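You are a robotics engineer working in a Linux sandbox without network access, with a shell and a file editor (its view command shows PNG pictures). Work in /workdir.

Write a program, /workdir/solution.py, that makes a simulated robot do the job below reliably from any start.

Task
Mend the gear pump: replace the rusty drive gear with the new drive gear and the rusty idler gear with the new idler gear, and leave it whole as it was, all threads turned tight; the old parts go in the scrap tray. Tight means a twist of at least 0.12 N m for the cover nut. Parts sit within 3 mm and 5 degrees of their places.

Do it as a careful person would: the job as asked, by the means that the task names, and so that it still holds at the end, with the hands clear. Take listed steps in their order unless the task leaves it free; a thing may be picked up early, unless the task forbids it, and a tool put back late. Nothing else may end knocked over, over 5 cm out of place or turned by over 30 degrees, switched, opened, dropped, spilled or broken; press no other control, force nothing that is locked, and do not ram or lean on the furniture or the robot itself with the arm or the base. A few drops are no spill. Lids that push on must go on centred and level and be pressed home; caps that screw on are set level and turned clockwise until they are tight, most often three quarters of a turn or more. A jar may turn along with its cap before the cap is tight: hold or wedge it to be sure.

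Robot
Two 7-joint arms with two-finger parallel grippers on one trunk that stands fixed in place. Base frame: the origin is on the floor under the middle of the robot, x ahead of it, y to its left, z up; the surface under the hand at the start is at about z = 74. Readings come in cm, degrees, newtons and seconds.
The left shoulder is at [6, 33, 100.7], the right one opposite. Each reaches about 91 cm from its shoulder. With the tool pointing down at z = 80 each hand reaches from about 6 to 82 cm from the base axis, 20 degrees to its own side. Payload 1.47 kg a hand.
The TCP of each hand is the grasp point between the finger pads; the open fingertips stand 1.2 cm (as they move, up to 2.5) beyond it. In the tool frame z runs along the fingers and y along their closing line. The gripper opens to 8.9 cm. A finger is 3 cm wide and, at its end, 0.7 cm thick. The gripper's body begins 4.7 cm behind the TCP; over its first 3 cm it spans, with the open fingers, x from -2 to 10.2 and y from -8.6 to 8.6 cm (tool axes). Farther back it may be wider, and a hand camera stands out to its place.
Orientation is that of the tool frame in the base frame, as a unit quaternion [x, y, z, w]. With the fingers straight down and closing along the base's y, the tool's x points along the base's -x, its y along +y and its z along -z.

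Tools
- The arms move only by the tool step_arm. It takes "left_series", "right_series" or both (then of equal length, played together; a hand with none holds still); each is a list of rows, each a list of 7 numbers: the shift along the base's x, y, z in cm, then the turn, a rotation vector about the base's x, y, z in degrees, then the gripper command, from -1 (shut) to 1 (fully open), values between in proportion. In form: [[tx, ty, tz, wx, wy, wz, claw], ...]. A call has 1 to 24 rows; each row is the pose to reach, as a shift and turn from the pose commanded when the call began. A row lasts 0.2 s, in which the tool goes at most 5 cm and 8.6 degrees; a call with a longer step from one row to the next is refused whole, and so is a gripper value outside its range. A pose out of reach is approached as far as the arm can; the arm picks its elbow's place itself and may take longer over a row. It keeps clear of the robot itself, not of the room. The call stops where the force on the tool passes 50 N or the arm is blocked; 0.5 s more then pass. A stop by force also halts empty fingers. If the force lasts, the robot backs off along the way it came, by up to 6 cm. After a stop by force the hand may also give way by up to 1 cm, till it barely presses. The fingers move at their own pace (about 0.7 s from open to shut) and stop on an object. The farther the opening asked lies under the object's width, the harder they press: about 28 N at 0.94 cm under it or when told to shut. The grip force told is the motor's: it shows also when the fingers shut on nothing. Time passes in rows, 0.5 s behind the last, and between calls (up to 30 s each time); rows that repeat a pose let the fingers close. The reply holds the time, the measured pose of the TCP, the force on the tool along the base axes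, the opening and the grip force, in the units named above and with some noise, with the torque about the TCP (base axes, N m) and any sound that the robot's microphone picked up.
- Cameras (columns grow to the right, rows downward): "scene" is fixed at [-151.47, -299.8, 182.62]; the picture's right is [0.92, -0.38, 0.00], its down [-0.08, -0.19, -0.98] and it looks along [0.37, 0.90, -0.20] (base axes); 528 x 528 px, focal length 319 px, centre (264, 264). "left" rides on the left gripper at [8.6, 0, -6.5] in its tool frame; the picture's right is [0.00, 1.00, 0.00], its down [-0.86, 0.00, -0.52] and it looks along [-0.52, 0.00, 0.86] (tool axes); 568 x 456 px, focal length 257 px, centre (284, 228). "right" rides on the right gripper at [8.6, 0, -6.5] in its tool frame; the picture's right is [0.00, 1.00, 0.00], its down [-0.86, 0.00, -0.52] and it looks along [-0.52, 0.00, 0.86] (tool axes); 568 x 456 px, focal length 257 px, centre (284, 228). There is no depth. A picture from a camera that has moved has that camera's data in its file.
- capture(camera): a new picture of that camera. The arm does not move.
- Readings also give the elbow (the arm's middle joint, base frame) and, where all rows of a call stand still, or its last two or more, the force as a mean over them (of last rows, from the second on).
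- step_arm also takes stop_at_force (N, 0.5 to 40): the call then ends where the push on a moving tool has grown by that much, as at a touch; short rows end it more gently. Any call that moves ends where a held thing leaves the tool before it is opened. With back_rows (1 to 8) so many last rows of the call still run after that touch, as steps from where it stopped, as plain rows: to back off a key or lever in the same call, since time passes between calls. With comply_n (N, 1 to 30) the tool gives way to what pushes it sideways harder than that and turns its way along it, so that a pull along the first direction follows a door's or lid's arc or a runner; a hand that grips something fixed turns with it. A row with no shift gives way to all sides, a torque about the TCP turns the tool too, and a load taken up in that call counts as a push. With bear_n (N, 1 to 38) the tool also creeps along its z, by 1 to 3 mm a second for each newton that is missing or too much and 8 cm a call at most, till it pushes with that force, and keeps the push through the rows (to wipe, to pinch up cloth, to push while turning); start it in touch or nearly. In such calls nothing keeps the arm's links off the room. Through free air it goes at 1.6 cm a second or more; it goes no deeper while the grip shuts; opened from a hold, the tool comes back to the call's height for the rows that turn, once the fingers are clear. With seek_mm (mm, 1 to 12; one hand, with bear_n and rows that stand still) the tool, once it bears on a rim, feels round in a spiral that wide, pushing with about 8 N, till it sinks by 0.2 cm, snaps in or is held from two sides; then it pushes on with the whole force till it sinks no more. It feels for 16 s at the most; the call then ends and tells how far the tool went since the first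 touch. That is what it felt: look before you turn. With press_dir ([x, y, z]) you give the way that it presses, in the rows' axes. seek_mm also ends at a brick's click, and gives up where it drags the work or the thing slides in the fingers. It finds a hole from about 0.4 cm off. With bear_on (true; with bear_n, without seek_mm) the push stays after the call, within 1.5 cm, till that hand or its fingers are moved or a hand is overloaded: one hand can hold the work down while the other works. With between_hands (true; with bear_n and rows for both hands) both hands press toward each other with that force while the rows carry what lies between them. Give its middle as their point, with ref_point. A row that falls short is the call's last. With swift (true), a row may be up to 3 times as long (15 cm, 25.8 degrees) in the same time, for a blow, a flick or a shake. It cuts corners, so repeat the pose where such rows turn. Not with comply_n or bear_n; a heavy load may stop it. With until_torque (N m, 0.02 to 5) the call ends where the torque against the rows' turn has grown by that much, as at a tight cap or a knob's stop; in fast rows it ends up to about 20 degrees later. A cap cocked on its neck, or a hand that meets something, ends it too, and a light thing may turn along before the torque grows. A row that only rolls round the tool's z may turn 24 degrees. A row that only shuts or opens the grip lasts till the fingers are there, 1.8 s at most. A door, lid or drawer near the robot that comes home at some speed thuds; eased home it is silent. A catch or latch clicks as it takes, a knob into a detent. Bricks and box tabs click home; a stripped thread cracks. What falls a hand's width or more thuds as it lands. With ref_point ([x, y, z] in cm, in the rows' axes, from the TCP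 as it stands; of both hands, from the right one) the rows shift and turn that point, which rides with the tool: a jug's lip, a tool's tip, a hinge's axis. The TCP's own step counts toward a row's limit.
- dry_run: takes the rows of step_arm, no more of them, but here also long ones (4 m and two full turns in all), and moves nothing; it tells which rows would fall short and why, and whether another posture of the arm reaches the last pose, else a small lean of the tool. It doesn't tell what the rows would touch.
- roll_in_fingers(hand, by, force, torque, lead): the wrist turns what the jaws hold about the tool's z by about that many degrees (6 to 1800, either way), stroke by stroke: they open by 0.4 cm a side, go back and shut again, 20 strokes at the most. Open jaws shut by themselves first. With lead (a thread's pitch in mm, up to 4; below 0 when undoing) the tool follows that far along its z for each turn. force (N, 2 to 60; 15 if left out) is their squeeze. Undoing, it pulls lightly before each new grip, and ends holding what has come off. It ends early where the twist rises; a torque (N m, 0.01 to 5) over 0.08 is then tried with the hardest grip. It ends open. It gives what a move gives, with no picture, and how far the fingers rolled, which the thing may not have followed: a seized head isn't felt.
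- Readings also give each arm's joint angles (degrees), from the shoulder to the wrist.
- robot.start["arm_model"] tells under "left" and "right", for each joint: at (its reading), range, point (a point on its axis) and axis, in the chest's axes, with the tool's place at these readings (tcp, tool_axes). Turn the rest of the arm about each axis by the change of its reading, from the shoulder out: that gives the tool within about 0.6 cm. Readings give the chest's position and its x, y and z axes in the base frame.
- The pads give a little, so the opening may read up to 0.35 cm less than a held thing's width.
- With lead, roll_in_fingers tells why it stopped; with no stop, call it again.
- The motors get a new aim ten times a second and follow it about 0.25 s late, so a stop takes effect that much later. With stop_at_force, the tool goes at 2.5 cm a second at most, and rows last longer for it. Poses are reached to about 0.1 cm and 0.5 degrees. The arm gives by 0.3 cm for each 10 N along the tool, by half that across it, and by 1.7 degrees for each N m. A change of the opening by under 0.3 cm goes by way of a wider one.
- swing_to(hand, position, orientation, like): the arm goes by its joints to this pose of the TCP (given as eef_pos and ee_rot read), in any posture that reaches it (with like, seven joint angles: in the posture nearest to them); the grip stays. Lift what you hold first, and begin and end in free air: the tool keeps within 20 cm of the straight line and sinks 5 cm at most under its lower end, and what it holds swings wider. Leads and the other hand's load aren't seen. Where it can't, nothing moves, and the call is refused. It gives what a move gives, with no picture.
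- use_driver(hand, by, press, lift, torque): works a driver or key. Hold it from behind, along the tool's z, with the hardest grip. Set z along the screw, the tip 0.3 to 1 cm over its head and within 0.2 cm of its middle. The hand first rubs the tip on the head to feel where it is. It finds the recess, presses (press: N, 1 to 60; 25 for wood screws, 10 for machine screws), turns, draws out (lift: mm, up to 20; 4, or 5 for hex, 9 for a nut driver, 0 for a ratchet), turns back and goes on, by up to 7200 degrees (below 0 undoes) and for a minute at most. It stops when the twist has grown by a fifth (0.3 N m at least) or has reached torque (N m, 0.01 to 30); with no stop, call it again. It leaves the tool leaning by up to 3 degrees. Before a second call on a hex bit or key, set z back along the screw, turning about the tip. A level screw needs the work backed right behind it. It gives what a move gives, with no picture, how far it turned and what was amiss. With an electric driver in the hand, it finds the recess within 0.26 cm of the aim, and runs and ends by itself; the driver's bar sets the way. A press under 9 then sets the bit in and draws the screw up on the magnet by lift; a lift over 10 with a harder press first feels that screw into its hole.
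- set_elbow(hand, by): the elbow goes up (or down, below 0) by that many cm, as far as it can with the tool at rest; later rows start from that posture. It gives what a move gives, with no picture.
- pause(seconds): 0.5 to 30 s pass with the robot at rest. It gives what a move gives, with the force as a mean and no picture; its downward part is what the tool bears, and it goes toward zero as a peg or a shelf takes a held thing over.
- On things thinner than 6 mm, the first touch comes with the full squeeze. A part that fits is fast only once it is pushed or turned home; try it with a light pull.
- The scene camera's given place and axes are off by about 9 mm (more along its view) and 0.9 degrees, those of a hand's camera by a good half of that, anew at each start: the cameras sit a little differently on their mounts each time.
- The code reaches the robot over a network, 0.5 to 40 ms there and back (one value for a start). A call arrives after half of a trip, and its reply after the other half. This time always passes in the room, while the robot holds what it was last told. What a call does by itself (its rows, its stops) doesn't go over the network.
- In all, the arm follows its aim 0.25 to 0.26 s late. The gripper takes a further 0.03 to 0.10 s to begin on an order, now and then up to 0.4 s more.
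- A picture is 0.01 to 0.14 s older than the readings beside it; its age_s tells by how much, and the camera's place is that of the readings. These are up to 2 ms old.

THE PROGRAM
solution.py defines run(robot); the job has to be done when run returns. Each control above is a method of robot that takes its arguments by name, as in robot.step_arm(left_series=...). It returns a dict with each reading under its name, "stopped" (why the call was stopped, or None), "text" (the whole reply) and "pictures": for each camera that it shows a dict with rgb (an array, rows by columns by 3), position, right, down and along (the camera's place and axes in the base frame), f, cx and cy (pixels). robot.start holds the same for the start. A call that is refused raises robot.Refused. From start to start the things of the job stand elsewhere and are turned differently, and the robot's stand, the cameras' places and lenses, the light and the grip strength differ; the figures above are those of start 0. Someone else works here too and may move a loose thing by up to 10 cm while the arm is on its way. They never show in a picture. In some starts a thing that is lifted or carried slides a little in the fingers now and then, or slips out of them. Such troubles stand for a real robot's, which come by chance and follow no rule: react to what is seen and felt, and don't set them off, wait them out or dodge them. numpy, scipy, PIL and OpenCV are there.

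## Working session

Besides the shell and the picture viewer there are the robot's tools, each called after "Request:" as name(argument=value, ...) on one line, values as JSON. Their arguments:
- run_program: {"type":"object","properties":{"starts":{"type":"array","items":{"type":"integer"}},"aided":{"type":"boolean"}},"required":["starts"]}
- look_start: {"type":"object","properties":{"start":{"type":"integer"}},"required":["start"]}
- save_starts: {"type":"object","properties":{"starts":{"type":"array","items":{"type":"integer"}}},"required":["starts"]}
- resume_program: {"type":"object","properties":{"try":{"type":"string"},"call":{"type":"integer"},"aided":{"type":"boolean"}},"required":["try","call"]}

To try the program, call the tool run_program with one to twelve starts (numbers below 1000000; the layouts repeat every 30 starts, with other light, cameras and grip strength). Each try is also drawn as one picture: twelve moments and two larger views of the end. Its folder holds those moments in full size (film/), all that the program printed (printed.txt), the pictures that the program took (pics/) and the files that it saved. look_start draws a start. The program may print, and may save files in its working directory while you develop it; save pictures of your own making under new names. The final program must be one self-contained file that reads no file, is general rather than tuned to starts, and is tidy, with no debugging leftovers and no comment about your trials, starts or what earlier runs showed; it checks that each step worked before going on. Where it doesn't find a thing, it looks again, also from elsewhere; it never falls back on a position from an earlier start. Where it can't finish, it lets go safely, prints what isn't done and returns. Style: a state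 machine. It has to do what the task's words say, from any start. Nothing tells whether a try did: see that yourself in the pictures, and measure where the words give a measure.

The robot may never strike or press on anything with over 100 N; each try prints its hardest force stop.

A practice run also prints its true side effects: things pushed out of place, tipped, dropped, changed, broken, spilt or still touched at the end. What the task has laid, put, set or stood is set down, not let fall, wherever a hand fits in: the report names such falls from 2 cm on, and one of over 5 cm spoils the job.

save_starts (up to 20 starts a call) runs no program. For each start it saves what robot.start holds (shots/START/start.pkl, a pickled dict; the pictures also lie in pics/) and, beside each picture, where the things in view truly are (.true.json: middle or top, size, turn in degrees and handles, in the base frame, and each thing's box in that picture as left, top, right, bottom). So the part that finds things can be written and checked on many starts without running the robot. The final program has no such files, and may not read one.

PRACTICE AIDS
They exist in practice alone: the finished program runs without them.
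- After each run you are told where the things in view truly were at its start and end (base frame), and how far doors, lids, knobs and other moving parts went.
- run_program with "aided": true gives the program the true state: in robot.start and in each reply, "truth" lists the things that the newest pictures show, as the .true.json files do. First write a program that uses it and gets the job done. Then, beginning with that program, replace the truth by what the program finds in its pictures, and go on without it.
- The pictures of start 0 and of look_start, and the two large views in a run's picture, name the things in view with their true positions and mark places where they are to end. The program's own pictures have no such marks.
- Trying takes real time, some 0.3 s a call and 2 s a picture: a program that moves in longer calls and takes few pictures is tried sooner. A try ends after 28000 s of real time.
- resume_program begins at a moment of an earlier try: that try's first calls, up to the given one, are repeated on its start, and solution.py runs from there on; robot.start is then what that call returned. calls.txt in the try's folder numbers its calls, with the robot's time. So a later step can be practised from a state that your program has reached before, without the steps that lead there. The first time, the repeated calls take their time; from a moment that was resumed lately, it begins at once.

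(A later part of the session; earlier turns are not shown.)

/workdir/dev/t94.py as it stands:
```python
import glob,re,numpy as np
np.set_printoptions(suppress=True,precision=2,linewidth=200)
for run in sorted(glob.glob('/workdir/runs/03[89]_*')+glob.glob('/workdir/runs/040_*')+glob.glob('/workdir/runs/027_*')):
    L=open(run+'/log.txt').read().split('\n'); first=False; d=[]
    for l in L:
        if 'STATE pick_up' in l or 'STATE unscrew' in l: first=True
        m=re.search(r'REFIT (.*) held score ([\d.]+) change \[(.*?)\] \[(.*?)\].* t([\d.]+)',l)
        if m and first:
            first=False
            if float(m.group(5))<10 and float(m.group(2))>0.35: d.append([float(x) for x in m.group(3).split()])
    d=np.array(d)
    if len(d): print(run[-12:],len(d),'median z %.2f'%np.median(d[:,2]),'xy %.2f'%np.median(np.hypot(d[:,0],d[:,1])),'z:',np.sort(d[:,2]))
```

```bash
cd /workdir/dev; cat p2_vision.py; sed -n 1,80p p3_find.py
```

```text
# ------------------------------------------------------------------- vision

CAMERA = pose((8.64, -0.03, -6.52), np.array([[0, 1, 0], [-0.856, 0, -0.517], [-0.517, 0, 0.856]]).T)
CAMERA[:3, :3] = rot(rotvec(CAMERA))


def fingertip(opening):
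    """How far the fingertips stand beyond the tool's grasp point."""
    return float(np.interp(opening, [0, 2, 4, 5, 6, 7, 8, 8.9], [2.47, 2.5, 2.41, 2.29, 2.11, 1.88, 1.58, 1.24]))


def sample(image, uv):
    uv = np.asarray(uv, np.float32)
    flat = uv.reshape(-1, 2)
    padded = np.zeros((-(-max(len(flat), 1) // 256) * 256, 2), np.float32)
    padded[:len(flat)] = flat
    out = cv2.remap(image, padded.reshape(-1, 256, 2), None, cv2.INTER_LINEAR, borderMode=cv2.BORDER_REPLICATE)
    return out.reshape(-1, *image.shape[2:])[:len(flat)].reshape(*uv.shape[:-1], *image.shape[2:])


class Mount:
    """How a hand camera truly sits, relative to the place that the robot reports for it."""

    def __init__(self):
        self.error = np.eye(4)
        self.known = False


class View:
    """One picture of a hand camera."""
    BINS = 8

    def __init__(self, picture, mount, opening):
        self.rgb = np.ascontiguousarray(picture["rgb"])
        self.smooth = cv2.GaussianBlur(self.rgb.astype(np.float32), (0, 0), 0.7)
        self.focal = picture["f"]
        self.centre = np.array([picture["cx"], picture["cy"]]) - 0.5
        axes = np.array([picture["right"], picture["down"], picture["along"]]).T
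        self.reported = pose(picture["position"], rot(rotvec(axes)))
        self.tool = self.reported @ inv(CAMERA)
        self.mount, self.opening = mount, opening
        self.open_sky = self._beside_fingers()
        red, green, blue = np.moveaxis(np.log(cv2.GaussianBlur(self.smooth, (0, 0), 0.8) + 8), 2, 0)
        self.warmth, self.purple = red - blue, red + blue - 2 * green
        self.smooth *= 160 / max(np.percentile(self.smooth[..., 1][self.open_sky > 0], 70), 60)

    @property
    def camera(self):
        return self.reported @ self.mount.error

    def pixels(self, points):
        """Where points given in the camera's frame lie in the picture."""
        return self.focal * points[..., :2] / np.maximum(points[..., 2:], 0.5) + self.centre

    def project(self, points):
        return self.pixels(apply(inv(self.camera), points))

    def cast(self, uv, level):
        """Where the rays through pixels meet a level plane."""
        uv = np.asarray(uv, float)
        rays = np.concatenate([(uv - self.centre) / self.focal, np.ones((*uv.shape[:-1], 1))], -1)
        rays = rays @ self.camera[:3, :3].T
        eye = self.camera[:3, 3]
        return eye + rays * (level - eye[2]) / np.minimum(rays[..., 2:], -0.05)

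    def usable(self, uv):
        return sample(self.open_sky, uv) > 0

    def _beside_fingers(self):
        mask = np.full(self.rgb.shape[:2], 255, np.uint8)
        to_camera = inv(CAMERA @ self.mount.error)
        for block in finger_blocks(self.opening):
            corners = self.pixels(apply(to_camera, block))
            cv2.fillConvexPoly(mask, np.round(hull(corners)).astype(np.int32), 0)
        mask[[0, -1]], mask[:, [0, -1]], mask[-14:] = 0, 0, 0
        margin = 7 if self.mount.known else 21
        return (cv2.erode(mask, np.ones((margin, margin), np.uint8)) > 0).astype(np.uint8)

    @cached_property
    def wood(self):
        """The pixels that have the colour of the bench top."""
        likely = (self.open_sky > 0) & (self.warmth > 0.35) & (np.abs(self.purple) < 0.3)
        if not likely.any():
            return likely
        warmth, purple = np.median(self.warmth[likely]), np.median(self.purple[likely])
        like = (self.warmth > 0.7 * warmth) & (np.abs(self.purple - purple * self.warmth / warmth) < 0.16)
        return like & (self.open_sky > 0)

    @cached_property
    def plain(self):
        """The pixels of bench-top colour that lie on no edge."""
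        shade = cv2.GaussianBlur(np.log(self.smooth + 20), (0, 0), 0.9)
        slope = np.dstack([cv2.Sobel(shade, cv2.CV_32F, *d, scale=0.125) for d in ((1, 0), (0, 1))])
        return self.wood & (np.linalg.norm(slope, axis=2) < 0.07)

    def covered(self, things, margin):
        """The pixels that lie on or near these things."""
        mask = np.zeros(self.rgb.shape[:2], np.uint8)
        for model, where in things:
            for solid in model.solids:
                uv = self.project(apply(where, solid.corners))
                cv2.fillConvexPoly(mask, np.round(hull(uv)).astype(np.int32), 1)
        return cv2.dilate(mask, np.ones((2 * margin + 1, 2 * margin + 1), np.uint8)) > 0

    def apart_from(self, things):
        """The same picture with these things blanked out."""
        rest = copy(self)
        rest.open_sky = self.open_sky * ~self.covered(things, 3)
        return rest

    @lru_cache(maxsize=12)
    def responses(self, blur):
        """For each edge direction, how much a pixel looks like it lies on such an edge (0 on average)."""
        gx, gy = (cv2.Sobel(self.smooth, cv2.CV_32F, *d, scale=0.125) for d in ((1, 0), (0, 1)))
        xx, yy, xy = (gx * gx).sum(2), (gy * gy).sum(2), (gx * gy).sum(2)
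        twice = np.arctan2(2 * xy, xx - yy)
        strength = (xx + yy) / (xx + yy + 7.0 ** 2) * self.open_sky
        agree = (np.cos(twice - 2 * np.pi * k / self.BINS) for k in range(self.BINS))
        return np.array([cv2.GaussianBlur((strength * a).astype(np.float32), (0, 0), blur) for a in agree], np.float16)

    def outline(self, model, placed, others=()):
        """The model's visible edge points, with their pixels and the edge's normal there."""
        to_camera = inv(self.camera) @ placed
        points, tangents = model.edges(inv(to_camera)[:3, 3], self.focal)
        seen = apply(to_camera, points)[:, 2] > 2
        for other, where in others:
            local = inv(where) @ placed
            seen &= ~other.hides(apply(local, points), apply(inv(where), self.camera[:3, 3]))
        uv = self.pixels(apply(to_camera, points))
        run = unit(self.pixels(apply(to_camera, points + 0.01 * tangents)) - uv)
        return points[seen], uv[seen], np.c_[-run[seen, 1], run[seen, 0]]

    def nearest_edges(self, uv, normals, reach):
        """Along each normal, the offset of the best edge within reach, and its quality from 0 to 1."""
        s = np.arange(-reach - 1.0, reach + 1.01, 0.5)
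        across = np.c_[-normals[:, 1], normals[:, 0]]
        line = uv[:, None] + s[None, :, None] * normals[:, None]
        left, middle, right = (sample(self.smooth, line + k * across[:, None]) for k in (-1, 0, 1))
        profile = (left + middle + right) / 3
        slope = np.linalg.norm(profile[:, 2:] - profile[:, :-2], axis=2)
        skew = np.linalg.norm(right - left, axis=2)[:, 2:-2] / 2
        before, here, after = slope[:, :-2], slope[:, 1:-1], slope[:, 2:]
        quality = here ** 2 / (here ** 2 + 6.0 ** 2 + 4 * skew ** 2) * ((here >= before) & (here > after))
        worth = quality * here ** 0.25 * np.exp(-0.5 * (s[2:-2] / (0.7 * reach)) ** 2)
        k, best = np.arange(len(uv)), worth.argmax(1)
        bend = np.minimum(before[k, best] - 2 * here[k, best] + after[k, best], -1e-6)
        offset = s[2:-2][best] + (0.25 * (before[k, best] - after[k, best]) / bend).clip(-0.25, 0.25)
        return offset, quality[k, best] * self.usable(uv) * self.usable(uv + offset[:, None] * normals)


def finger_blocks(opening):
    """Convex blocks that enclose each finger and its links, in the tool's frame."""
    gap, tip = opening / 2, fingertip(opening)
    sections = [[(gap, gap + 0.6, 1.1, tip), (gap, gap + 0.65, 1.5, tip - 0.7), (gap, gap + 0.7, 1.5, tip - 5.6)],
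                [(gap + 0.5, gap + 1.15, 1.2, tip - 1.7), (gap + 0.5, gap + 1.3, 1.2, tip - 5.6)],
                [(gap + 0.7, gap + 1.8, 1.4, tip - 4.5), (gap + 0.5, gap + 2.2, 1.4, tip - 5.6),
                 (1.2 + 0.33 * gap, 0.45 * gap + 5.6, 1.4, -6.5)]]
    return [np.array([(sx * x, side * y, z) for y0, y1, x, z in section for y in (y0, y1) for sx in (1, -1)])
            for section in sections for side in (1, -1)]


def adjust(model, views, place, slack, reaches, others=(), first=0.0):
    """Find the numbers q for which the model at place(q, view) lies on the pictures' edges.

    slack tells how far each number may be from 0. Returns q and the share of edges that agree.
    """
    slack = np.asarray(slack, float)
    q = np.zeros(len(slack)) + first
    steps = np.diag(np.minimum(slack, 1.0) * 1e-3)
    for reach in reaches:
        matches = []
        for view in views:
            points, uv, normals = view.outline(model, place(q, view), others)
            offset, quality = view.nearest_edges(uv, normals, reach)
            k = quality > 0.15
            matches.append((view, points[k], uv[k] + offset[k, None] * normals[k], normals[k], quality[k]))

        def misses(at):
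            return np.concatenate([((v.pixels(apply(inv(v.camera) @ place(at, v), p)) - goal) * n).sum(1)
                                   for v, p, goal, n, _ in matches])

        quality = np.concatenate([m[4] for m in matches])
        miss = misses(q)
        slopes = np.stack([(misses(q + d) - miss) / d.sum() for d in steps], 1)
        change = np.zeros(len(q))
        for _ in range(4):
            weight = quality / (1 + ((miss + slopes @ change) / (0.3 * reach)) ** 2) ** 2
            normal = slopes.T @ (slopes * weight[:, None]) + np.diag(slack ** -2.0)
            change = -np.linalg.solve(normal, slopes.T @ (weight * miss) + q / slack ** 2)
        q = q + change
    return q, agreement(model, views, lambda view: place(q, view), others)


def agreement(model, views, place, others=()):
    """The share of the model's visible edges that the pictures confirm."""
    good, count = 0.0, 0.0
    for view in views:
        _, uv, normals = view.outline(model, place(view), others)
        offset, quality = view.nearest_edges(uv, normals, 2.0)
        good += (quality * np.exp(-0.5 * (offset / 0.9) ** 2)).sum()
        count += view.usable(uv).sum() + 0.1 * len(uv)
    return good / max(count, 20.0)


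FREE = (1.0, 1.0, 1.0, 10.0, 10.0, 10.0)
LEVEL = (1.0, 1.0, 0.02, 0.05, 0.05, 10.0)
SEATED = (0.03, 0.03, 0.5, 0.3, 0.3, 10.0)


def fit(model, views, start, slack=FREE, reaches=(4, 3, 2, 2, 1.5), others=(), held=False):
    """Refine a part's pose: in the base frame, or in the tool's frame if it is held."""
    def place(q, view):
        return view.tool @ nudged(start, q) if held else nudged(start, q)

    q, score = adjust(model, views, place, slack, reaches, others)
    return nudged(start, q), score


def best_fit(model, views, starts, slack, others=(), held=False):
    """The best of the fits from several starts, with a slight preference for the first."""
    found = [fit(model, views, start, slack, (3, 2, 2, 1.5), others, held) for start in starts]
    return max(found, key=lambda f: f[1] + (0.05 if held else 0.02) * (f is found[0]))

# ----------------------------------------------------------- finding things

def search(model, views, starts, radius, step, blur, others=(), plane=(X, Y)):
    """Slide the model over a grid round each start pose; the best pose for each, best first."""
    span = np.arange(-round(radius / step), round(radius / step) + 1) * step
    grid = np.array([(x, y) for x in span for y in span if np.hypot(x, y) <= radius + 1e-6]) @ np.array(plane)
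    found = []
    for start in starts:
        total = np.zeros(len(grid))
        for view in views:
            points, _, normals = view.outline(model, start, others)
            thin = slice(None, None, 1 + len(points) // 160)
            to_camera = inv(view.camera)
            local = apply(to_camera @ start, points[thin]).astype(np.float32)
            uv = view.pixels(local + (grid @ to_camera[:3, :3].T).astype(np.float32)[:, None])
            maps = view.responses(blur)
            u, v = (np.rint(uv[..., k]).clip(0, maps.shape[2 - k] - 1).astype(int) for k in (0, 1))
            bins = np.rint(np.arctan2(normals[thin, 1], normals[thin, 0]) / np.pi * view.BINS).astype(int)
            total += maps[bins % view.BINS, v, u].sum(1, np.float32) * thin.step / np.sqrt(len(points) + 20)
        found.append((total.max(), shifted(start, grid[total.argmax()])))
    return [p for _, p in sorted(found, key=lambda f: -f[0])]


def home_in(model, views, starts, radius, slack=LEVEL):
    """Search a large thing coarsely, then finely; returns its pose and the agreement."""
    found = []
    for rough in search(model, views, starts, radius, 0.8, 3.5)[:3]:
        near = [nudged(rough, np.r_[0, 0, 0, Z * a]) for a in (-6, -3, 0, 3, 6)]
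        found.append(fit(model, views, search(model, views, near, 1.5, 0.3, 2.0)[0], slack, (6, 4, 3, 2, 2)))
    return max(found, key=lambda f: f[1])


def find_pump(view, level):
    """Poses for the pump, from green patches that have bench round them, each with a score."""
    green = cv2.morphologyEx(((view.purple < -0.2) & ~view.wood & (view.open_sky > 0)).astype(np.uint8),
                             cv2.MORPH_OPEN, np.ones((2, 2)))
    _, _, stats, middles = cv2.connectedComponentsWithStats(green)
    ring = np.c_[circle(11.0), np.zeros(36)]
    found, tried = [], []
    for k in 1 + np.argsort(-stats[1:, cv2.CC_STAT_AREA])[:30]:
        spot = view.cast(middles[k], level + 3.5) - Z * 3.5
        among_wood = sample(view.wood.astype(np.uint8), view.project(spot + ring)).mean()
        if among_wood > 0.35 and len(tried) < 4 and all(flat_distance(spot, s) > 4 for s in tried):
            tried.append(spot)
            starts = [pose(spot + Z * z, rot(Z * yaw)) for yaw in range(0, 360, 15) for z in (-0.6, 0.6)]
            where, score = home_in(MODELS["pump"], [view], starts, 6.5, (1, 1, 0.5, 0.5, 0.5, 10))
            found.append((pose(np.r_[where[:2, 3], level], rot(Z * heading(where[:3, 0]))), score))
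    return found


def find_fixture(name, views, centre, radius):
    """Find the tray, the rack or the leaflet; returns its pose and the agreement."""
    yaws, tilt = (range(-42, 43, 6), -63) if name == "leaflet" else (range(-90, 90, 9), 0)
    return home_in(MODELS[name], views, [pose(centre, rot(Z * yaw) @ rot(Y * tilt)) for yaw in yaws], radius)


BENCH_X, BENCH_Y = np.arange(20, 95, 0.5), np.arange(-55, 85, 0.5)


def bench_grid(level):
    return np.stack([*np.meshgrid(BENCH_X, BENCH_Y, indexing="ij"), np.full((len(BENCH_X), len(BENCH_Y)), level)], -1)


def bench_cells(points):
    cells = np.rint((points[..., :2] - (BENCH_X[0], BENCH_Y[0])) / 0.5).astype(int)
    return cells.clip(0, (len(BENCH_X) - 1, len(BENCH_Y) - 1))


def bare_bench(views, level):
    """For each cell of the bench grid, how far the pictures show bare wood all round it."""
    grid = bench_grid(level)
    bare = np.any([sample(ndimage.binary_erosion(v.wood, iterations=2).astype(np.uint8), v.project(grid))
                   for v in views], axis=0)
    return 0.5 * ndimage.distance_transform_edt(np.pad(bare, 1))[1:-1, 1:-1]


def inland(bare):
    """For each cell of the bench grid, how far it is from the bench's edge; 0 off the bench."""
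    regions, _ = ndimage.label(bare > 1.0)
```

```bash
cd /workdir/dev; sed -i "s#+glob.glob('/workdir/runs/027_\*')##" t94.py; python3 t94.py; sed -n 80,244p p3_find.py
```

```text
038_start124 10 median z 0.04 xy 0.05 z: [-0.01  0.01  0.01  0.02  0.03  0.05  0.19  0.36  0.37  0.56]
038_start125 10 median z 0.03 xy 0.04 z: [-0.01 -0.01  0.01  0.01  0.02  0.03  0.04  0.06  0.07  0.08]
038_start126 10 median z 0.07 xy 0.05 z: [0.02 0.04 0.05 0.06 0.06 0.07 0.09 0.1  0.1  0.11]
038_start127 11 median z 0.01 xy 0.05 z: [-0.01 -0.01  0.01  0.01  0.01  0.01  0.02  0.02  0.05  0.06  0.08]
038_start128 10 median z 0.01 xy 0.03 z: [-0.02 -0.01 -0.    0.01  0.01  0.02  0.04  0.06  0.07  0.43]
038_start129 10 median z 0.00 xy 0.04 z: [-0.01 -0.01 -0.01  0.    0.   -0.    0.06  0.09  0.1   0.48]
038_start130 11 median z 0.02 xy 0.03 z: [-0.04 -0.03 -0.01 -0.01  0.    0.02  0.03  0.03  0.04  0.04  0.08]
038_start131 10 median z -0.01 xy 0.06 z: [-0.07 -0.04 -0.03 -0.01 -0.01 -0.01  0.    0.02  0.03  0.56]
039_start132 9 median z 0.01 xy 0.04 z: [-0.05 -0.04 -0.02  0.01  0.01  0.01  0.04  0.05  0.76]
039_start133 10 median z 0.01 xy 0.06 z: [-0.04 -0.03 -0.   -0.    0.01  0.02  0.04  0.1   0.1   0.11]
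039_start134 10 median z 0.04 xy 0.05 z: [-0.06 -0.03  0.02  0.02  0.03  0.05  0.05  0.08  0.08  0.1 ]
039_start135 10 median z 0.02 xy 0.04 z: [-0.06 -0.03 -0.01 -0.    0.01  0.03  0.03  0.05  0.08  0.14]
039_start136 10 median z 0.01 xy 0.06 z: [-0.05 -0.02 -0.01 -0.01  0.01  0.02  0.02  0.03  0.05  0.06]
039_start137 10 median z 0.00 xy 0.04 z: [-0.02 -0.02 -0.02 -0.02 -0.01  0.01  0.03  0.03  0.03  0.08]
039_start138 10 median z 0.03 xy 0.05 z: [-0.01 -0.01 -0.01  0.    0.02  0.03  0.06  0.11  0.39  1.13]
039_start139 11 median z 0.01 xy 0.04 z: [-0.04 -0.03 -0.01 -0.01 -0.    0.01  0.01  0.03  0.05  0.08  0.3 ]
040_start140 10 median z 0.02 xy 0.04 z: [-0.03 -0.02 -0.02 -0.    0.01  0.03  0.04  0.04  0.07  0.09]
040_start141 9 median z 0.01 xy 0.04 z: [-0.02 -0.02  0.    0.    0.01  0.02  0.05  0.27  0.41]
040_start142 10 median z 0.04 xy 0.06 z: [0.   0.01 0.01 0.02 0.02 0.05 0.08 0.08 0.26 1.08]
040_start143 10 median z 0.00 xy 0.08 z: [-0.13 -0.05 -0.03 -0.03 -0.01  0.01  0.01  0.03  0.06  0.12]
040_start144 10 median z 0.02 xy 0.06 z: [-0.04 -0.02 -0.01 -0.    0.02  0.02  0.02  0.05  0.09  0.42]
040_start145 12 median z -0.29 xy 0.17 z: [-0.46 -0.42 -0.38 -0.37 -0.33 -0.32 -0.26 -0.25 -0.23 -0.23 -0.17 -0.1 ]
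040_start146 10 median z 0.05 xy 0.04 z: [-0.04 -0.01  0.02  0.03  0.04  0.06  0.06  0.07  0.09  0.91]
040_start147 10 median z 0.03 xy 0.06 z: [-0.13 -0.08  0.01  0.01  0.01  0.06  0.09  0.13  0.2   0.51]
    regions, _ = ndimage.label(bare > 1.0)
    cells = np.argwhere(regions == 1 + np.bincount(regions.ravel(), minlength=2)[1:].argmax())
    top = cv2.fillConvexPoly(np.zeros(bare.shape, np.uint8), hull(cells[:, ::-1]).astype(np.int32), 1)
    return 0.5 * ndimage.distance_transform_edt(top)


def strangers(views, known, level, bench):
    """Spots on the bench where a small thing shows that isn't one of the known ones, plainest first."""
    grid, masks = bench_grid(level), []
    for view in views:
        pixels = np.dstack(np.indices(view.open_sky.shape)[::-1])
        cells = bench_cells(view.cast(pixels, level))
        sees = (view.open_sky > 0) & ~view.covered(known, 3) & (bench[cells[..., 0], cells[..., 1]] > 0)
        odd = cv2.morphologyEx((sees & ~view.plain).astype(np.uint8), cv2.MORPH_OPEN, np.ones((2, 2)))
        _, labels, stats, middles = cv2.connectedComponentsWithStats(odd)
        scale = np.linalg.norm(view.cast(middles, level + 3) - view.camera[:3, 3], axis=1) / view.focal
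        small = (stats[:, 2:4].max(1) * scale < 18) & (scale < 0.25)
        sees &= (odd == 0) | small[labels]
        masks.append(np.dstack([sees & (odd > 0), sees]).astype(np.float32))
    strength = np.zeros(grid.shape[:2])
    for height in (1.0, 2.2, 3.6, 4.8):
        total = sum(sample(m, v.project(grid + Z * height)) for v, m in zip(views, masks))
        odd, seen = np.moveaxis(cv2.GaussianBlur(total, (0, 0), 1.8), 2, 0)
        strength = np.maximum(strength, odd / (seen + 1.5) * (bench > 0))
    peaks = np.argwhere((strength == ndimage.maximum_filter(strength, 13)) & (strength > 0.15))
    spots = []
    for i, j in sorted(peaks, key=lambda p: -strength[tuple(p)]):
        if all(flat_distance(grid[i, j], s) > 3 for s in spots):
            spots.append(grid[i, j])
    return spots


def resting(model, turn, spot):
    """The pose of a part so turned that rests on the level of the spot."""
    return pose(spot - Z * (model.corners @ turn[2]).min(), turn)


def evidence(model, views, placed, others):
    """How much more the pictures confirm of a part's edges than chance would."""
    total = 0.0
    for view in views:
        _, uv, normals = view.outline(model, placed, others)
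        offset, quality = view.nearest_edges(uv, normals, 2.5)
        total += (quality * np.exp(-0.5 * (offset / 1.3) ** 2) - 0.3 * view.usable(uv)).sum()
    return total


def settle(model, views, rough, spins, others):
    """Refine a roughly known pose in any attitude; returns the pose and the agreement."""
    near = [nudged(spun(rough, spin), np.r_[0, 0, 0, Z * a]) for a in (-5, 0, 5) for spin in spins]
    return fit(model, views, search(model, views, near, 0.6, 0.15, 1.3, others)[0], others=others)


def find_gear(views, spot, radius, others):
    """Search a gear near a spot, standing, leaning or lying; returns its kind, its pose and the agreement."""
    core = MODELS["gear"]
    standing = [pose(spot + Z * GEAR_FOOT, rot(Z * phase)) for phase in range(0, 30, 6)]
    lying = [pose(spot + Z * height, rot(Z * yaw) @ rot(Y * tilt) @ rot(Z * 15))
             for tilt, height, end in ((58, 2.2, 360), (73, 2.2, 360), (90, 2.0, 180)) for yaw in range(0, end, 15)]
    found = [fit(core, views, p, LEVEL, others=others) for p in search(core, views, standing, radius, 0.2, 1.3)[:2]]
    found += [settle(core, views, p, (-10, 0, 10), others) for p in search(core, views, lying, radius, 0.3, 1.6)[:8]]
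    best = max(found, key=lambda f: f[1])[0]
    stands = best[2, 2] > 0.99
    ways = []
    for kind in GEAR_TOP:
        for start in [best] if stands else [best, best @ pose(turn=rot(Y * 180))]:
            place, score = fit(MODELS[kind], views, start, LEVEL if stands else FREE, (2, 2, 1.5), others)
            sunk = max(0.0, spot[2] - 0.3 - apply(place, MODELS[kind].corners)[:, 2].min())
            ways.append((evidence(MODELS[kind], views, place, others) - 100 * sunk, kind, place, score))
    return max(ways, key=lambda way: way[0])[1:]


def colour_fits(views, part, place):
    """Whether what lies at this pose has the part's colour: rust is redder than the bench, bronze more yellow."""
    def against_bench(channel, points):
        pairs = [(value, np.median(getattr(view, channel)[view.wood]))
                 for view in views for uv in [view.project(apply(place, points))]
                 for value in sample(getattr(view, channel), uv)[view.usable(uv)]]
        return np.median(pairs or [(0, 0)], axis=0)

    if part.is_gear:
        core = [(x, y, z) for x, y in circle(0.5, corners=8) for z in (-2, -0.7, 0, 0.7, 2)]
        own, bench = against_bench("purple", core)
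        return (own > bench + 0.18) == part.is_rusty
    if part.is_flat:
        own, bench = against_bench("warmth", [(x, y, 1.2) for x in (-1.5, 1.5) for y in (-3.6, -2, 0, 2, 3.6)])
        return (own > 0.7 * bench) == (part.kind == "plate")
    return True


def find_nut(views, spot, radius, others):
    """Search a nut near a spot, upright or on its side; returns its pose and the agreement."""
    model = MODELS["nut"]
    upright = [pose(spot, rot(Z * yaw)) for yaw in range(0, 60, 10)]
    on_side = [resting(model, rot(Z * yaw) @ rot(X * 90), spot) for yaw in range(0, 180, 10)]
    starts = [p for ways in (upright, on_side) for p in search(model, views, ways, radius, 0.15, 1.3, others)[:3]]
    return max((fit(model, views, p, LEVEL, others=others) for p in starts), key=lambda f: f[1])


def spot_flat(model, views, spot, radius, others):
    """The level pose near a spot in which the plate or the cover best explains the edges of no other thing."""
    rest = [view.apart_from(others) for view in views]
    rough = search(model, rest, [pose(spot, rot(Z * yaw)) for yaw in range(0, 180, 8)], radius, 0.6, 3.0)
    return max((home_in(model, rest, [p], 0.8) for p in rough[:5]), key=lambda f: f[1])[0]


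def find_flat(model, views, spot, radius, others):
    """Search the plate or the cover near a spot, lying flat or propped up; returns its pose and the agreement."""
    level = spot_flat(model, views, spot, radius, others)
    flat = fit(model, views, level, LEVEL, others=others)
    tilted = [resting(model, level[:3, :3] @ rot(compass(toward) * 8), level[:3, 3]) for toward in range(0, 360, 90)]
    found = [fit(model, views, p, FREE, (6, 5, 4, 3, 2, 2, 1.5), others) for p in tilted]
    if max(score for _, score in found + [flat]) < 0.45:
        found.append(find_cocked(model, views, [level], others))
    flat_top = level[2, 3] + model.corners[:, 2].max()
    propped = [f for f in found if apply(f[0], model.corners)[:, 2].max() > flat_top + 0.5]
    return max([flat] + propped, key=lambda f: f[1] + 0.04 * (f is flat))


def right_way_round(views, cover):
    """Which of the four poses that share this one's outline the cover truly has.

    On top it has a dark shaft seal over the drive gear and a plain boss over the idler; underneath, two dark bores.
    """
    def shade(radius, y, height):
        ring = apply(cover, np.c_[circle(radius, 0, y, 12), np.full(12, COVER_H + height)])
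        return np.median([value for view in views for uv in [view.project(ring)]
                          for value in sample(view.smooth[..., 1], uv)[view.usable(uv)]] or [1.0])

    if all(shade(0.45, y, 0.1) < 0.62 * shade(1.9, y, 0) for y in (BORE_Y, -BORE_Y)):
        return cover @ pose(Z * COVER_H, rot(Y * 180))
    return spun(cover, 180 * (shade(0.8, BORE_Y, 0.4) > shade(0.8, -BORE_Y, 0.4)))


def find_cocked(model, views, places, others):
    """Search a part that lies tilted over one of these poses; returns its pose and the agreement."""
    tilts = [np.zeros(3)] + [compass(toward) * tilt for tilt in (10, 22) for toward in range(0, 360, 45)]
    starts = [nudged(place, np.r_[Z * height, tilt]) for place in places for tilt in tilts for height in range(6)]
    rough = search(model, views, starts, 4.0, 0.35, 2.0, others)[:8]
    return max((settle(model, views, p, (-5, 0, 5), others) for p in rough), key=lambda f: f[1])


def calibrate(views, pump):
    """Work out a camera's mount from pictures of the closed pump; returns the pump's pose and the agreement."""
    model, mount = MODELS["pump"], views[0].mount
    slack = np.array([0.5, 0.5, 0.8, 1, 1, 1, 1, 1, 0.3, 0.01, 0.01, 5])
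    corners = np.array([(x, y, z) for x in (-3, 3) for y in (-7, 7) for z in (0, 8)], float)
    mount.error = np.eye(4)

    def place(q, view):
        return view.camera @ inv(view.camera @ nudged(np.eye(4), q[:6])) @ nudged(pump, q[6:])

    seen = []
    for view in views:
        starts = search(model, [view], [shifted(pump, Z * z) for z in (-1.2, -0.6, 0, 0.6, 1.2)], 2.0, 0.2, 2.0)
        looks, _ = max((fit(model, [view], p, reaches=(6, 4, 3, 2, 2)) for p in starts[:3]), key=lambda f: f[1])
        seen.append(view.project(apply(looks, corners)))

    def misses(q):
        return np.r_[np.ravel([v.project(apply(place(q, v), corners)) - uv for v, uv in zip(views, seen)]), q / slack]

    first = least_squares(misses, np.zeros(12), loss="cauchy").x
    q, score = adjust(model, views, place, slack, (4, 3, 2, 2, 1.5, 1.5), first=first)
    mount.error = nudged(np.eye(4), q[:6])
    return nudged(pump, q[6:]), score
```

```bash
cd /workdir/dev; grep -v dry ../runs/040_start145/log.txt | sed -n 1,56p | cut -c1-220; grep -h CALIB ../runs/03[89]_*/log.txt ../runs/040_*/log.txt | cut -c1-200
```

```text
[  0 t   0.0 r   0] STATE find_pump  rss 134
[  0 t   0.0 r   1]   FIND_PUMP [([50.6, 3.6], np.float64(0.76)), ([22.1, 23.8], np.float64(0.28))] 1.0s
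[  0 t   0.0 r   3]   FIND_PUMP [([97.1, -40.0], np.float64(0.39)), ([50.2, 3.4], np.float64(0.58)), ([54.7, -65.5], np.float64(0.22))] 2.4s
[  1 t   6.0 r   8]    swing l n0  [ 42.    48.07 104.98] F [-0.4, 0.4, 0.4] T [-0.01, 0.0, 0.02] op 8.87 0.2 j [-22, -17, -1, 121, 0, 76, 0] 
[  3 t   9.6 r  11]    step_ r n15  [ 41.98 -47.94 104.85] F [-1.0, -0.1, 0.9] T [0.0, -0.01, -0.03] op 8.89 0.0 j [33, -27, -45, 121, -19, 79, 17] 
[  4 t  10.9 r  12]    set_e r n0 {'by': 15} [ 41.98 -47.93 104.83] F [0.5, -0.4, 0.4] T [-0.02, 0.0, 0.03] op 8.89 0.1 j [2, -19, -21, 121, -7, 76, 6] 
[  5 t  12.1 r  13]    swing r n0  [ 41.98 -48.05 104.97] F [-0.1, 0.9, -0.4] T [-0.03, 0.0, 0.06] op 8.89 0.1 j [-21, -17, -1, 121, 0, 76, 0] 
[  5 t  12.1 r  13] STATE calibrate  rss 171
[  7 t  16.2 r  17]    step_ r n18  [ 44.55 -12.49 101.89] F [0.4, 0.2, -0.2] T [-0.03, 0.03, 0.01] op 8.89 0.1 j [22, -8, 6, 117, 1, 71, -141] 
[  9 t  17.3 r  20]   LOOK 1 right aim-tool [ 0.06  0.08  0.12  0.1  -0.13 -0.07]
[ 11 t  20.1 r  22]    step_ r n7  [50.77  3.21 93.08] F [0.7, -0.7, -0.2] T [-0.01, 0.01, -0.02] op 8.89 0.1 j [30, 22, 10, 94, -4, 64, -73] 
[ 13 t  21.1 r  24]   LOOK 2 right aim-tool [-0.16  0.39 -0.06 -0.1   0.06  0.05]
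[ 15 t  23.9 r  27]    step_ r n7  [50.57  3.53 92.98] F [-0.5, -0.1, -0.6] T [0.04, 0.02, 0.04] op 8.89 0.0 j [43, 22, -5, 94, 2, 64, 44] 
[ 17 t  24.9 r  30]   LOOK 3 right aim-tool [ 0.02  0.06  0.02 -0.11  0.12 -0.23]
[ 19 t  26.8 r  32]    step_ r n6  [45.78 -0.26 91.43] F [-0.6, -0.4, 0.6] T [0.04, -0.01, -0.01] op 8.89 0.1 j [46, -1, -7, 141, -1, 10, 76] 
[ 21 t  27.8 r  34]   LOOK 4 right aim-tool [ 0.16  0.03 -0.06  0.06 -0.04 -0.05]
[ 23 t  30.4 r  37]    step_ r n9  [45.93 -0.15 91.39] F [0.0, -0.7, 0.3] T [-0.02, -0.02, -0.03] op 8.89 0.0 j [48, -1, -9, 141, -1, 10, -104] 
[ 25 t  31.4 r  39]   LOOK 5 right aim-tool [ 0.03 -0.05  0.01 -0.15  0.13  0.08]
[ 25 t  31.4 r  40]   CALIBRATE [50.93  3.58 74.01] [ 0.  -0.  -0.1] score 0.70 mount [ 0.24 -0.32  2.05] [-0.3  0.6  0.4] 1.1s
[ 27 t  37.5 r  46]    step_ r n22  [ 41.95 -48.16 105.01] F [-0.7, -0.4, 0.4] T [-0.01, 0.04, -0.02] op 8.89 0.0 j [-1, -18, -18, 121, -6, 77, 5] 
[ 29 t  41.3 r  50]    step_ l n16  [ 45.03  19.47 102.14] F [0.1, 0.0, 0.4] T [0.0, 0.0, 0.02] op 8.87 0.1 j [20, -12, -1, 121, 0, 71, -140] 
[ 31 t  42.3 r  52]   LOOK 6 left aim-tool [-0.09  0.08 -0.12  0.25 -0.07 -0.08]
[ 33 t  44.4 r  54]    step_ l n7  [50.83  3.61 93.09] F [0.6, 0.0, 0.2] T [-0.01, 0.02, -0.02] op 8.87 0.1 j [26, 15, 8, 105, -2, 61, -73] 
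[ 35 t  45.4 r  56]   LOOK 7 left aim-tool [ 0.13 -0.11 -0.01  0.16 -0.03  0.1 ]
[ 37 t  47.4 r  58]    step_ l n7  [50.89  3.63 93.02] F [0.5, 1.3, -0.2] T [0.03, 0.03, 0.0] op 8.87 0.1 j [36, 14, -3, 105, 1, 60, 44] 
[ 39 t  48.5 r  60]   LOOK 8 left aim-tool [ 0.04 -0.06 -0.01  0.23  0.02  0.1 ]
[ 41 t  50.4 r  61]    step_ l n6  [48.32  5.32 92.71] F [0.5, 0.6, -0.4] T [-0.01, 0.01, 0.02] op 8.87 0.2 j [40, 0, -7, 129, 0, 36, 105] 
[ 43 t  51.4 r  64]   LOOK 9 left aim-tool [ 0.04 -0.04 -0.12  0.1  -0.14  0.12]
[ 45 t  54.4 r  67]    step_ l n12  [48.32  5.24 92.64] F [-0.1, 0.3, 0.3] T [-0.01, 0.0, 0.0] op 8.87 0.0 j [36, 0, -2, 128, 0, 36, -135] 
[ 47 t  55.5 r  69]   LOOK 10 left aim-tool [ 0.01  0.03 -0.03 -0.12 -0.07 -0.24]
[ 47 t  55.5 r  70]   CALIBRATE [50.99  3.55 74.01] [ 0.  -0.   0.1] score 0.75 mount [-0.14  0.94 -0.29] [0.4 0.1 0.4] 1.0s
[ 47 t  55.5 r  70] STATE survey  rss 269
[ 47 t  55.5 r  73]   FIND_FIXTURE leaflet [73.24 -3.49 74.  ] [ -1.6 -63.   -2.6] 0.55 2.9s
[ 47 t  55.5 r  76]   FIND_FIXTURE tray [ 39.92 -22.34  74.02] [0. 0. 0.] 0.67 2.9s
[ 47 t  55.5 r  80]   FIND_FIXTURE rack [ 57.83 -22.28  74.  ] [-0.  -0.  -0.3] 0.66 4.3s
[ 47 t  55.5 r  82]   STRANGERS [[62.0, 6.0], [50.5, -24.5], [52.0, -45.0], [26.0, -50.0], [28.5, -42.5], [91.5, 36.0], [29.5, -35.0], [72.5, 9.0], [66.5, -48.0], [80.0, 49.0], [86.0, 34.5], [91.5, 29.0], [48.5, 61.0], [
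[ 49 t  67.0 r  90]    step_ l n6  [61.92  5.99 89.6 ] F [0.0, 0.6, 0.0] T [-0.04, -0.04, -0.01] op 8.87 0.1 j [36, 34, -14, 83, 9, 64, -80] 
[ 51 t  68.0 r  92]   LOOK 11 left aim-tool [ 0.08  0.02 -0.18  0.    0.    0.15]
[ 53 t  70.0 r  94]    step_ l n7  [62.03  6.04 89.5 ] F [-0.1, 0.2, -0.7] T [0.01, 0.0, 0.04] op 8.87 0.0 j [52, 38, -36, 82, 23, 67, 32] 
[ 54 t  71.0 r  95]    set_e l n0 {'by': 15} [62.04  6.08 89.49] F [-0.6, 0.6, 0.4] T [0.02, 0.0, 0.02] op 8.87 0.0 j [48, 37, -30, 82, 19, 66, 34] 
[ 56 t  72.0 r  97]   LOOK 12 left aim-tool [-0.04 -0.07  0.01 -0.11 -0.02  0.17]
[ 58 t  74.0 r 100]    step_ l n7  [56.7   8.69 87.96] F [0.3, 0.2, -0.7] T [-0.03, 0.0, -0.01] op 8.87 0.0 j [59, 13, -30, 131, 30, 8, 52] 
[ 60 t  75.0 r 102]   LOOK 13 left aim-tool [ 0.23 -0.17  0.09  0.16  0.08  0.11]
[ 60 t  75.0 r 104]   FIND_GEAR idler [61.97  5.94 77.9 ] axis [-0. -0.  1.] 0.60 TRUE  2.1s
[ 60 t  75.0 r 104]   EXAMINE [62.    6.   74.01] 2.5 True [('new drive gear', 'lost'), ('new idler gear', 'loose')]
[ 62 t  81.2 r 110]    step_ l n13  [ 41.87  48.03 105.16] F [-0.5, -0.2, -0.2] T [-0.02, 0.0, 0.0] op 8.87 0.2 j [47, -35, -53, 119, -27, 84, 25] 
[ 63 t  82.6 r 112]    set_e l n0 {'by': 15} [ 41.81  48.03 105.14] F [-0.5, -0.8, -0.9] T [0.03, -0.03, 0.01] op 8.87 0.1 j [2, -19, -21, 121, -7, 77, 6] 
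[ 65 t  84.6 r 114]    step_ r n7  [ 50.28 -24.35  89.8 ] F [0.3, 0.1, -0.3] T [-0.01, 0.03, 0.01] op 8.89 0.1 j [13, 1, -2, 127, 0, 51, 16] 
[ 67 t  85.6 r 116]   LOOK 14 right aim-tool [ 0.23 -0.12 -0.3  -0.11  0.12  0.19]
[ 69 t  87.6 r 119]    step_ r n7  [ 50.46 -24.55  89.48] F [0.3, -1.2, -0.3] T [-0.05, 0.01, 0.03] op 8.89 0.0 j [10, 2, 0, 127, 0, 51, -105] 
[ 71 t  88.7 r 121]   LOOK 15 right aim-tool [ 0.    0.05  0.06 -0.12 -0.19  0.01]
[ 73 t  91.7 r 124]    step_ r n12  [ 50.52 -24.44  89.55] F [-0.8, -0.5, 0.8] T [0.01, -0.02, 0.01] op 8.89 0.0 j [14, 2, -2, 127, 0, 51, 135] 
[ 75 t  92.7 r 126]   LOOK 16 right aim-tool [-0.01 -0.07 -0.05  0.1   0.05  0.04]
[ 75 t  92.7 r 132]   FIND_GEAR drive [ 50.51 -25.24  77.9 ] axis [0. 0. 1.] 0.52 TRUE  6.8s
[ 75 t  92.7 r 132]   EXAMINE [ 50.5  -24.5   74.01] 2.5 True [('new drive gear', 'loose')]
[ 75 t  92.7 r 133] STATE unscrew cover nut rss 341
[ 24 t  31.9 r  45]   CALIBRATE [51.05 13.5  74.01] [ 0.  -0.  -0.1] score 0.72 mount [-0.52 -0.21  0.03] [0.4 0.3 0.5] 3.5s
[ 46 t  56.2 r  75]   CALIBRATE [50.99 13.52 74.07] [ 0.  -0.   0.2] score 0.73 mount [ 0.08 -0.09  0.89] [ 0.3 -0.2 -0.3] 4.0s
[ 22 t  29.9 r  41]   CALIBRATE [51.03 13.48 74.  ] [ 0.  -0.  -0.1] score 0.72 mount [0.44 0.06 0.26] [ 0.4 -0.7  0.1] 3.7s
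[ 44 t  53.3 r  69]   CALIBRATE [50.99 13.51 74.09] [ 0.  -0.   0.1] score 0.73 mount [ 0.42 -0.12 -1.05] [ 0.2 -0.  -0.1] 1.1s
[ 22 t  27.3 r  41]   CALIBRATE [45.94 13.55 74.06] [ 0.  -0.  -0.2] score 0.74 mount [ 0.24 -0.03  0.73] [ 0.3  0.3 -0.1] 3.5s
[ 45 t  51.7 r  70]   CALIBRATE [46.   13.54 74.18] [ 0.  -0.  -0.1] score 0.70 mount [-0.32 -0.49 -0.94] [ 0.5  0.1 -0.1] 1.2s
[ 22 t  30.2 r  42]   CALIBRATE [55.95 -1.42 74.04] [ 0. -0. -0.] score 0.71 mount [0.24 0.19 0.76] [ 0.3 -0.5  0.2] 4.2s
[ 44 t  56.3 r  73]   CALIBRATE [56.01 -1.41 74.09] [ 0.  -0.  -0.1] score 0.70 mount [-0.2   0.48  0.29] [-0.5  0.2  0.2] 1.9s
[ 22 t  29.0 r  44]   CALIBRATE [61.04  8.52 74.2 ] [ 0. -0.  0.] score 0.72 mount [ 0.16  0.09 -0.47] [-0.2 -0.2 -0.4] 3.4s
[ 44 t  50.4 r  69]   CALIBRATE [61.02  8.53 74.07] [ 0. -0.  0.] score 0.73 mount [-0.24  0.07 -0.67] [ 0.4  0.6 -0.6] 1.2s
[ 24 t  30.5 r  45]   CALIBRATE [61.07  8.51 74.11] [ 0.  -0.  -0.1] score 0.72 mount [-0.61 -0.25  0.09] [0.1 0.  0.2] 3.6s
[ 46 t  54.0 r  74]   CALIBRATE [61.04  8.54 74.1 ] [ 0. -0.  0.] score 0.73 mount [-0.14  0.15  1.09] [ 0.7  0.  -0.1] 3.5s
[ 26 t  32.2 r  44]   CALIBRATE [50.93  8.44 74.06] [ 0.  -0.  -0.2] score 0.73 mount [ 0.28 -0.28 -0.13] [ 0.3  0.3 -0.5] 1.8s
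[ 48 t  57.4 r  77]   CALIBRATE [50.96  8.52 74.06] [ 0.  -0.   0.1] score 0.75 mount [-0.18  0.45  0.04] [ 0.2  0.4 -0.6] 3.5s
[ 24 t  29.6 r  42]   CALIBRATE [56.    3.57 74.02] [ 0.  -0.  -0.3] score 0.71 mount [ 0.68 -0.44  1.14] [0.2 0.2 0.2] 3.7s
[ 46 t  53.2 r  70]   CALIBRATE [55.98  3.54 74.12] [ 0.  -0.  -0.1] score 0.73 mount [-0.1  -0.19  0.13] [ 0.2 -0.1 -0. ] 1.2s
[ 22 t  28.0 r  43]   CALIBRATE [56.05  3.43 74.01] [ 0.  -0.  -0.1] score 0.74 mount [ 0.53  0.57 -0.12] [ 0.3 -0.5  0. ] 3.7s
[ 44 t  52.6 r  73]   CALIBRATE [55.96  3.46 74.12] [ 0. -0. -0.] score 0.73 mount [-0.09 -0.21  0.54] [ 0.  -0.  -0.4] 2.9s
[ 24 t  32.5 r  45]   CALIBRATE [46.    3.45 73.93] [ 0.  -0.  -0.2] score 0.73 mount [-0.09  0.15  1.29] [ 0.1  0.3 -0.2] 4.1s
[ 46 t  58.5 r  76]   CALIBRATE [46.    3.51 74.1 ] [ 0. -0. -0.] score 0.74 mount [-0.31  0.67  0.31] [ 0.4 -0.4  0.4] 2.8s
[ 22 t  29.2 r  38]   CALIBRATE [50.91  8.43 74.04] [ 0.  -0.  -0.3] score 0.72 mount [-0.16  0.02  1.  ] [0.2 0.2 0.3] 2.5s
[ 44 t  54.4 r  67]   CALIBRATE [50.94  8.52 74.14] [ 0.  -0.   0.1] score 0.75 mount [ 0.3   0.19 -0.32] [-0.  -0.   0.3] 0.9s
[ 22 t  30.1 r  44]   CALIBRATE [55.92  8.48 74.05] [ 0.  -0.  -0.1] score 0.72 mount [ 0.43 -0.01 -0.01] [0.5 0.5 0.7] 2.9s
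[ 44 t  54.2 r  74]   CALIBRATE [55.94  8.54 74.16] [ 0.  -0.  -0.1] score 0.71 mount [ 0.08  0.28 -0.78] [ 0.4 -0.1 -0. ] 2.4s
[ 22 t  28.5 r  43]   CALIBRATE [46.    3.58 74.03] [ 0.  -0.  -0.1] score 0.73 mount [-0.21 -0.06 -0.47] [ 0.8  0.3 -0.1] 4.2s
[ 44 t  52.7 r  71]   CALIBRATE [46.01  3.55 74.07] [-0. -0. -0.] score 0.75 mount [ 0.13  0.16 -0.49] [ 0.2  0.  -0.1] 1.7s
[ 26 t  32.4 r  47]   CALIBRATE [60.99  3.49 74.09] [ 0.  -0.  -0.1] score 0.73 mount [0.15 0.03 0.18] [-0.1 -0.3  0. ] 1.2s
[ 48 t  55.3 r  77]   CALIBRATE [60.99  3.57 74.09] [ 0. -0.  0.] score 0.74 mount [0.71 0.02 0.66] [-0.  -0.6 -0.3] 2.5s
[ 24 t  31.5 r  45]   CALIBRATE [50.92  8.44 74.06] [ 0.  -0.  -0.2] score 0.73 mount [-0.19  0.03 -0.6 ] [-0.3  0.2  0.1] 2.4s
[ 46 t  55.3 r  75]   CALIBRATE [50.94  8.51 74.07] [ 0. -0.  0.] score 0.76 mount [0.22 0.11 0.  ] [0.4 0.  0. ] 2.4s
[ 22 t  28.2 r  42]   CALIBRATE [56.07  3.44 74.01] [ 0.  -0.  -0.2] score 0.74 mount [-0.33  0.51 -1.13] [-0.2  0.1 -0.3] 2.2s
[ 44 t  51.4 r  70]   CALIBRATE [56.    3.48 74.1 ] [ 0.  -0.  -0.2] score 0.74 mount [ 0.38 -0.01 -0.08] [-0.4 -0.4 -0.3] 1.0s
[ 22 t  31.3 r  45]   CALIBRATE [56.04 18.45 74.06] [ 0.  -0.  -0.2] score 0.74 mount [ 0.56  0.28 -0.45] [ 0.1 -0.3  0.3] 3.3s
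[ 45 t  56.5 r  80]   CALIBRATE [55.99 18.49 74.06] [ 0.  -0.   0.1] score 0.75 mount [-0.21 -0.49 -0.15] [ 0.1 -0.  -0.5] 2.7s
[ 24 t  29.9 r  43]   CALIBRATE [50.89  8.55 74.06] [ 0.  -0.  -0.1] score 0.73 mount [-0.26 -0.41  0.35] [ 0.4 -0.6 -0.2] 2.1s
[ 46 t  55.4 r  76]   CALIBRATE [50.95  8.59 74.08] [ 0.  -0.   0.1] score 0.75 mount [ 0.05  0.15 -0.33] [-0.2 -0.1 -0.1] 1.8s
[ 22 t  28.1 r  41]   CALIBRATE [51.05 -1.52 74.12] [ 0.  -0.  -0.2] score 0.73 mount [-0.42  0.21  0.46] [ 0.7 -0.2 -0.1] 3.4s
[ 44 t  52.9 r  75]   CALIBRATE [51.02 -1.51 74.12] [-0. -0. -0.] score 0.73 mount [-0.23  0.13 -0.14] [ 0.6 -0.2 -0. ] 2.5s
[ 24 t  31.9 r  46]   CALIBRATE [51.06  8.48 74.  ] [ 0. -0.  0.] score 0.74 mount [ 0.12  0.36 -0.36] [-0.1  0.1 -0.3] 3.3s
[ 46 t  55.3 r  77]   CALIBRATE [50.99  8.49 74.18] [-0. -0.  0.] score 0.74 mount [ 0.03 -0.23 -0.06] [-0.2  0.   0.4] 1.2s
[ 24 t  28.9 r  42]   CALIBRATE [50.93  3.52 74.09] [ 0. -0.  0.] score 0.71 mount [ 0.43 -0.37  0.44] [0.1 0.6 0. ] 3.1s
[ 46 t  52.8 r  74]   CALIBRATE [50.99  3.55 74.15] [ 0. -0.  0.] score 0.75 mount [-0.17 -0.18  0.  ] [-0.   0.5 -0.3] 1.2s
[ 25 t  31.4 r  40]   CALIBRATE [50.93  3.58 74.01] [ 0.  -0.  -0.1] score 0.70 mount [ 0.24 -0.32  2.05] [-0.3  0.6  0.4] 1.1s
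[ 47 t  55.5 r  70]   CALIBRATE [50.99  3.55 74.01] [ 0.  -0.   0.1] score 0.75 mount [-0.14  0.94 -0.29] [0.4 0.1 0.4] 1.0s
[ 24 t  31.5 r  45]   CALIBRATE [55.97  8.42 74.09] [ 0.  -0.  -0.2] score 0.74 mount [-0.14 -0.09 -0.62] [0.6 0.3 0.1] 2.6s
[ 46 t  56.8 r  77]   CALIBRATE [55.97  8.49 74.15] [ 0.  -0.  -0.1] score 0.75 mount [-0.43 -0.34 -0.85] [-0.1 -0.4  0.2] 2.2s
[ 24 t  30.1 r  42]   CALIBRATE [61.04  8.48 74.14] [ 0. -0.  0.] score 0.73 mount [0.1  0.29 0.91] [ 0.4 -0.  -0.5] 1.1s
[ 46 t  54.9 r  74]   CALIBRATE [61.02  8.51 74.1 ] [ 0.  -0.  -0.2] score 0.70 mount [ 0.51 -0.19  0.92] [0.7 0.2 0.3] 1.1s
```

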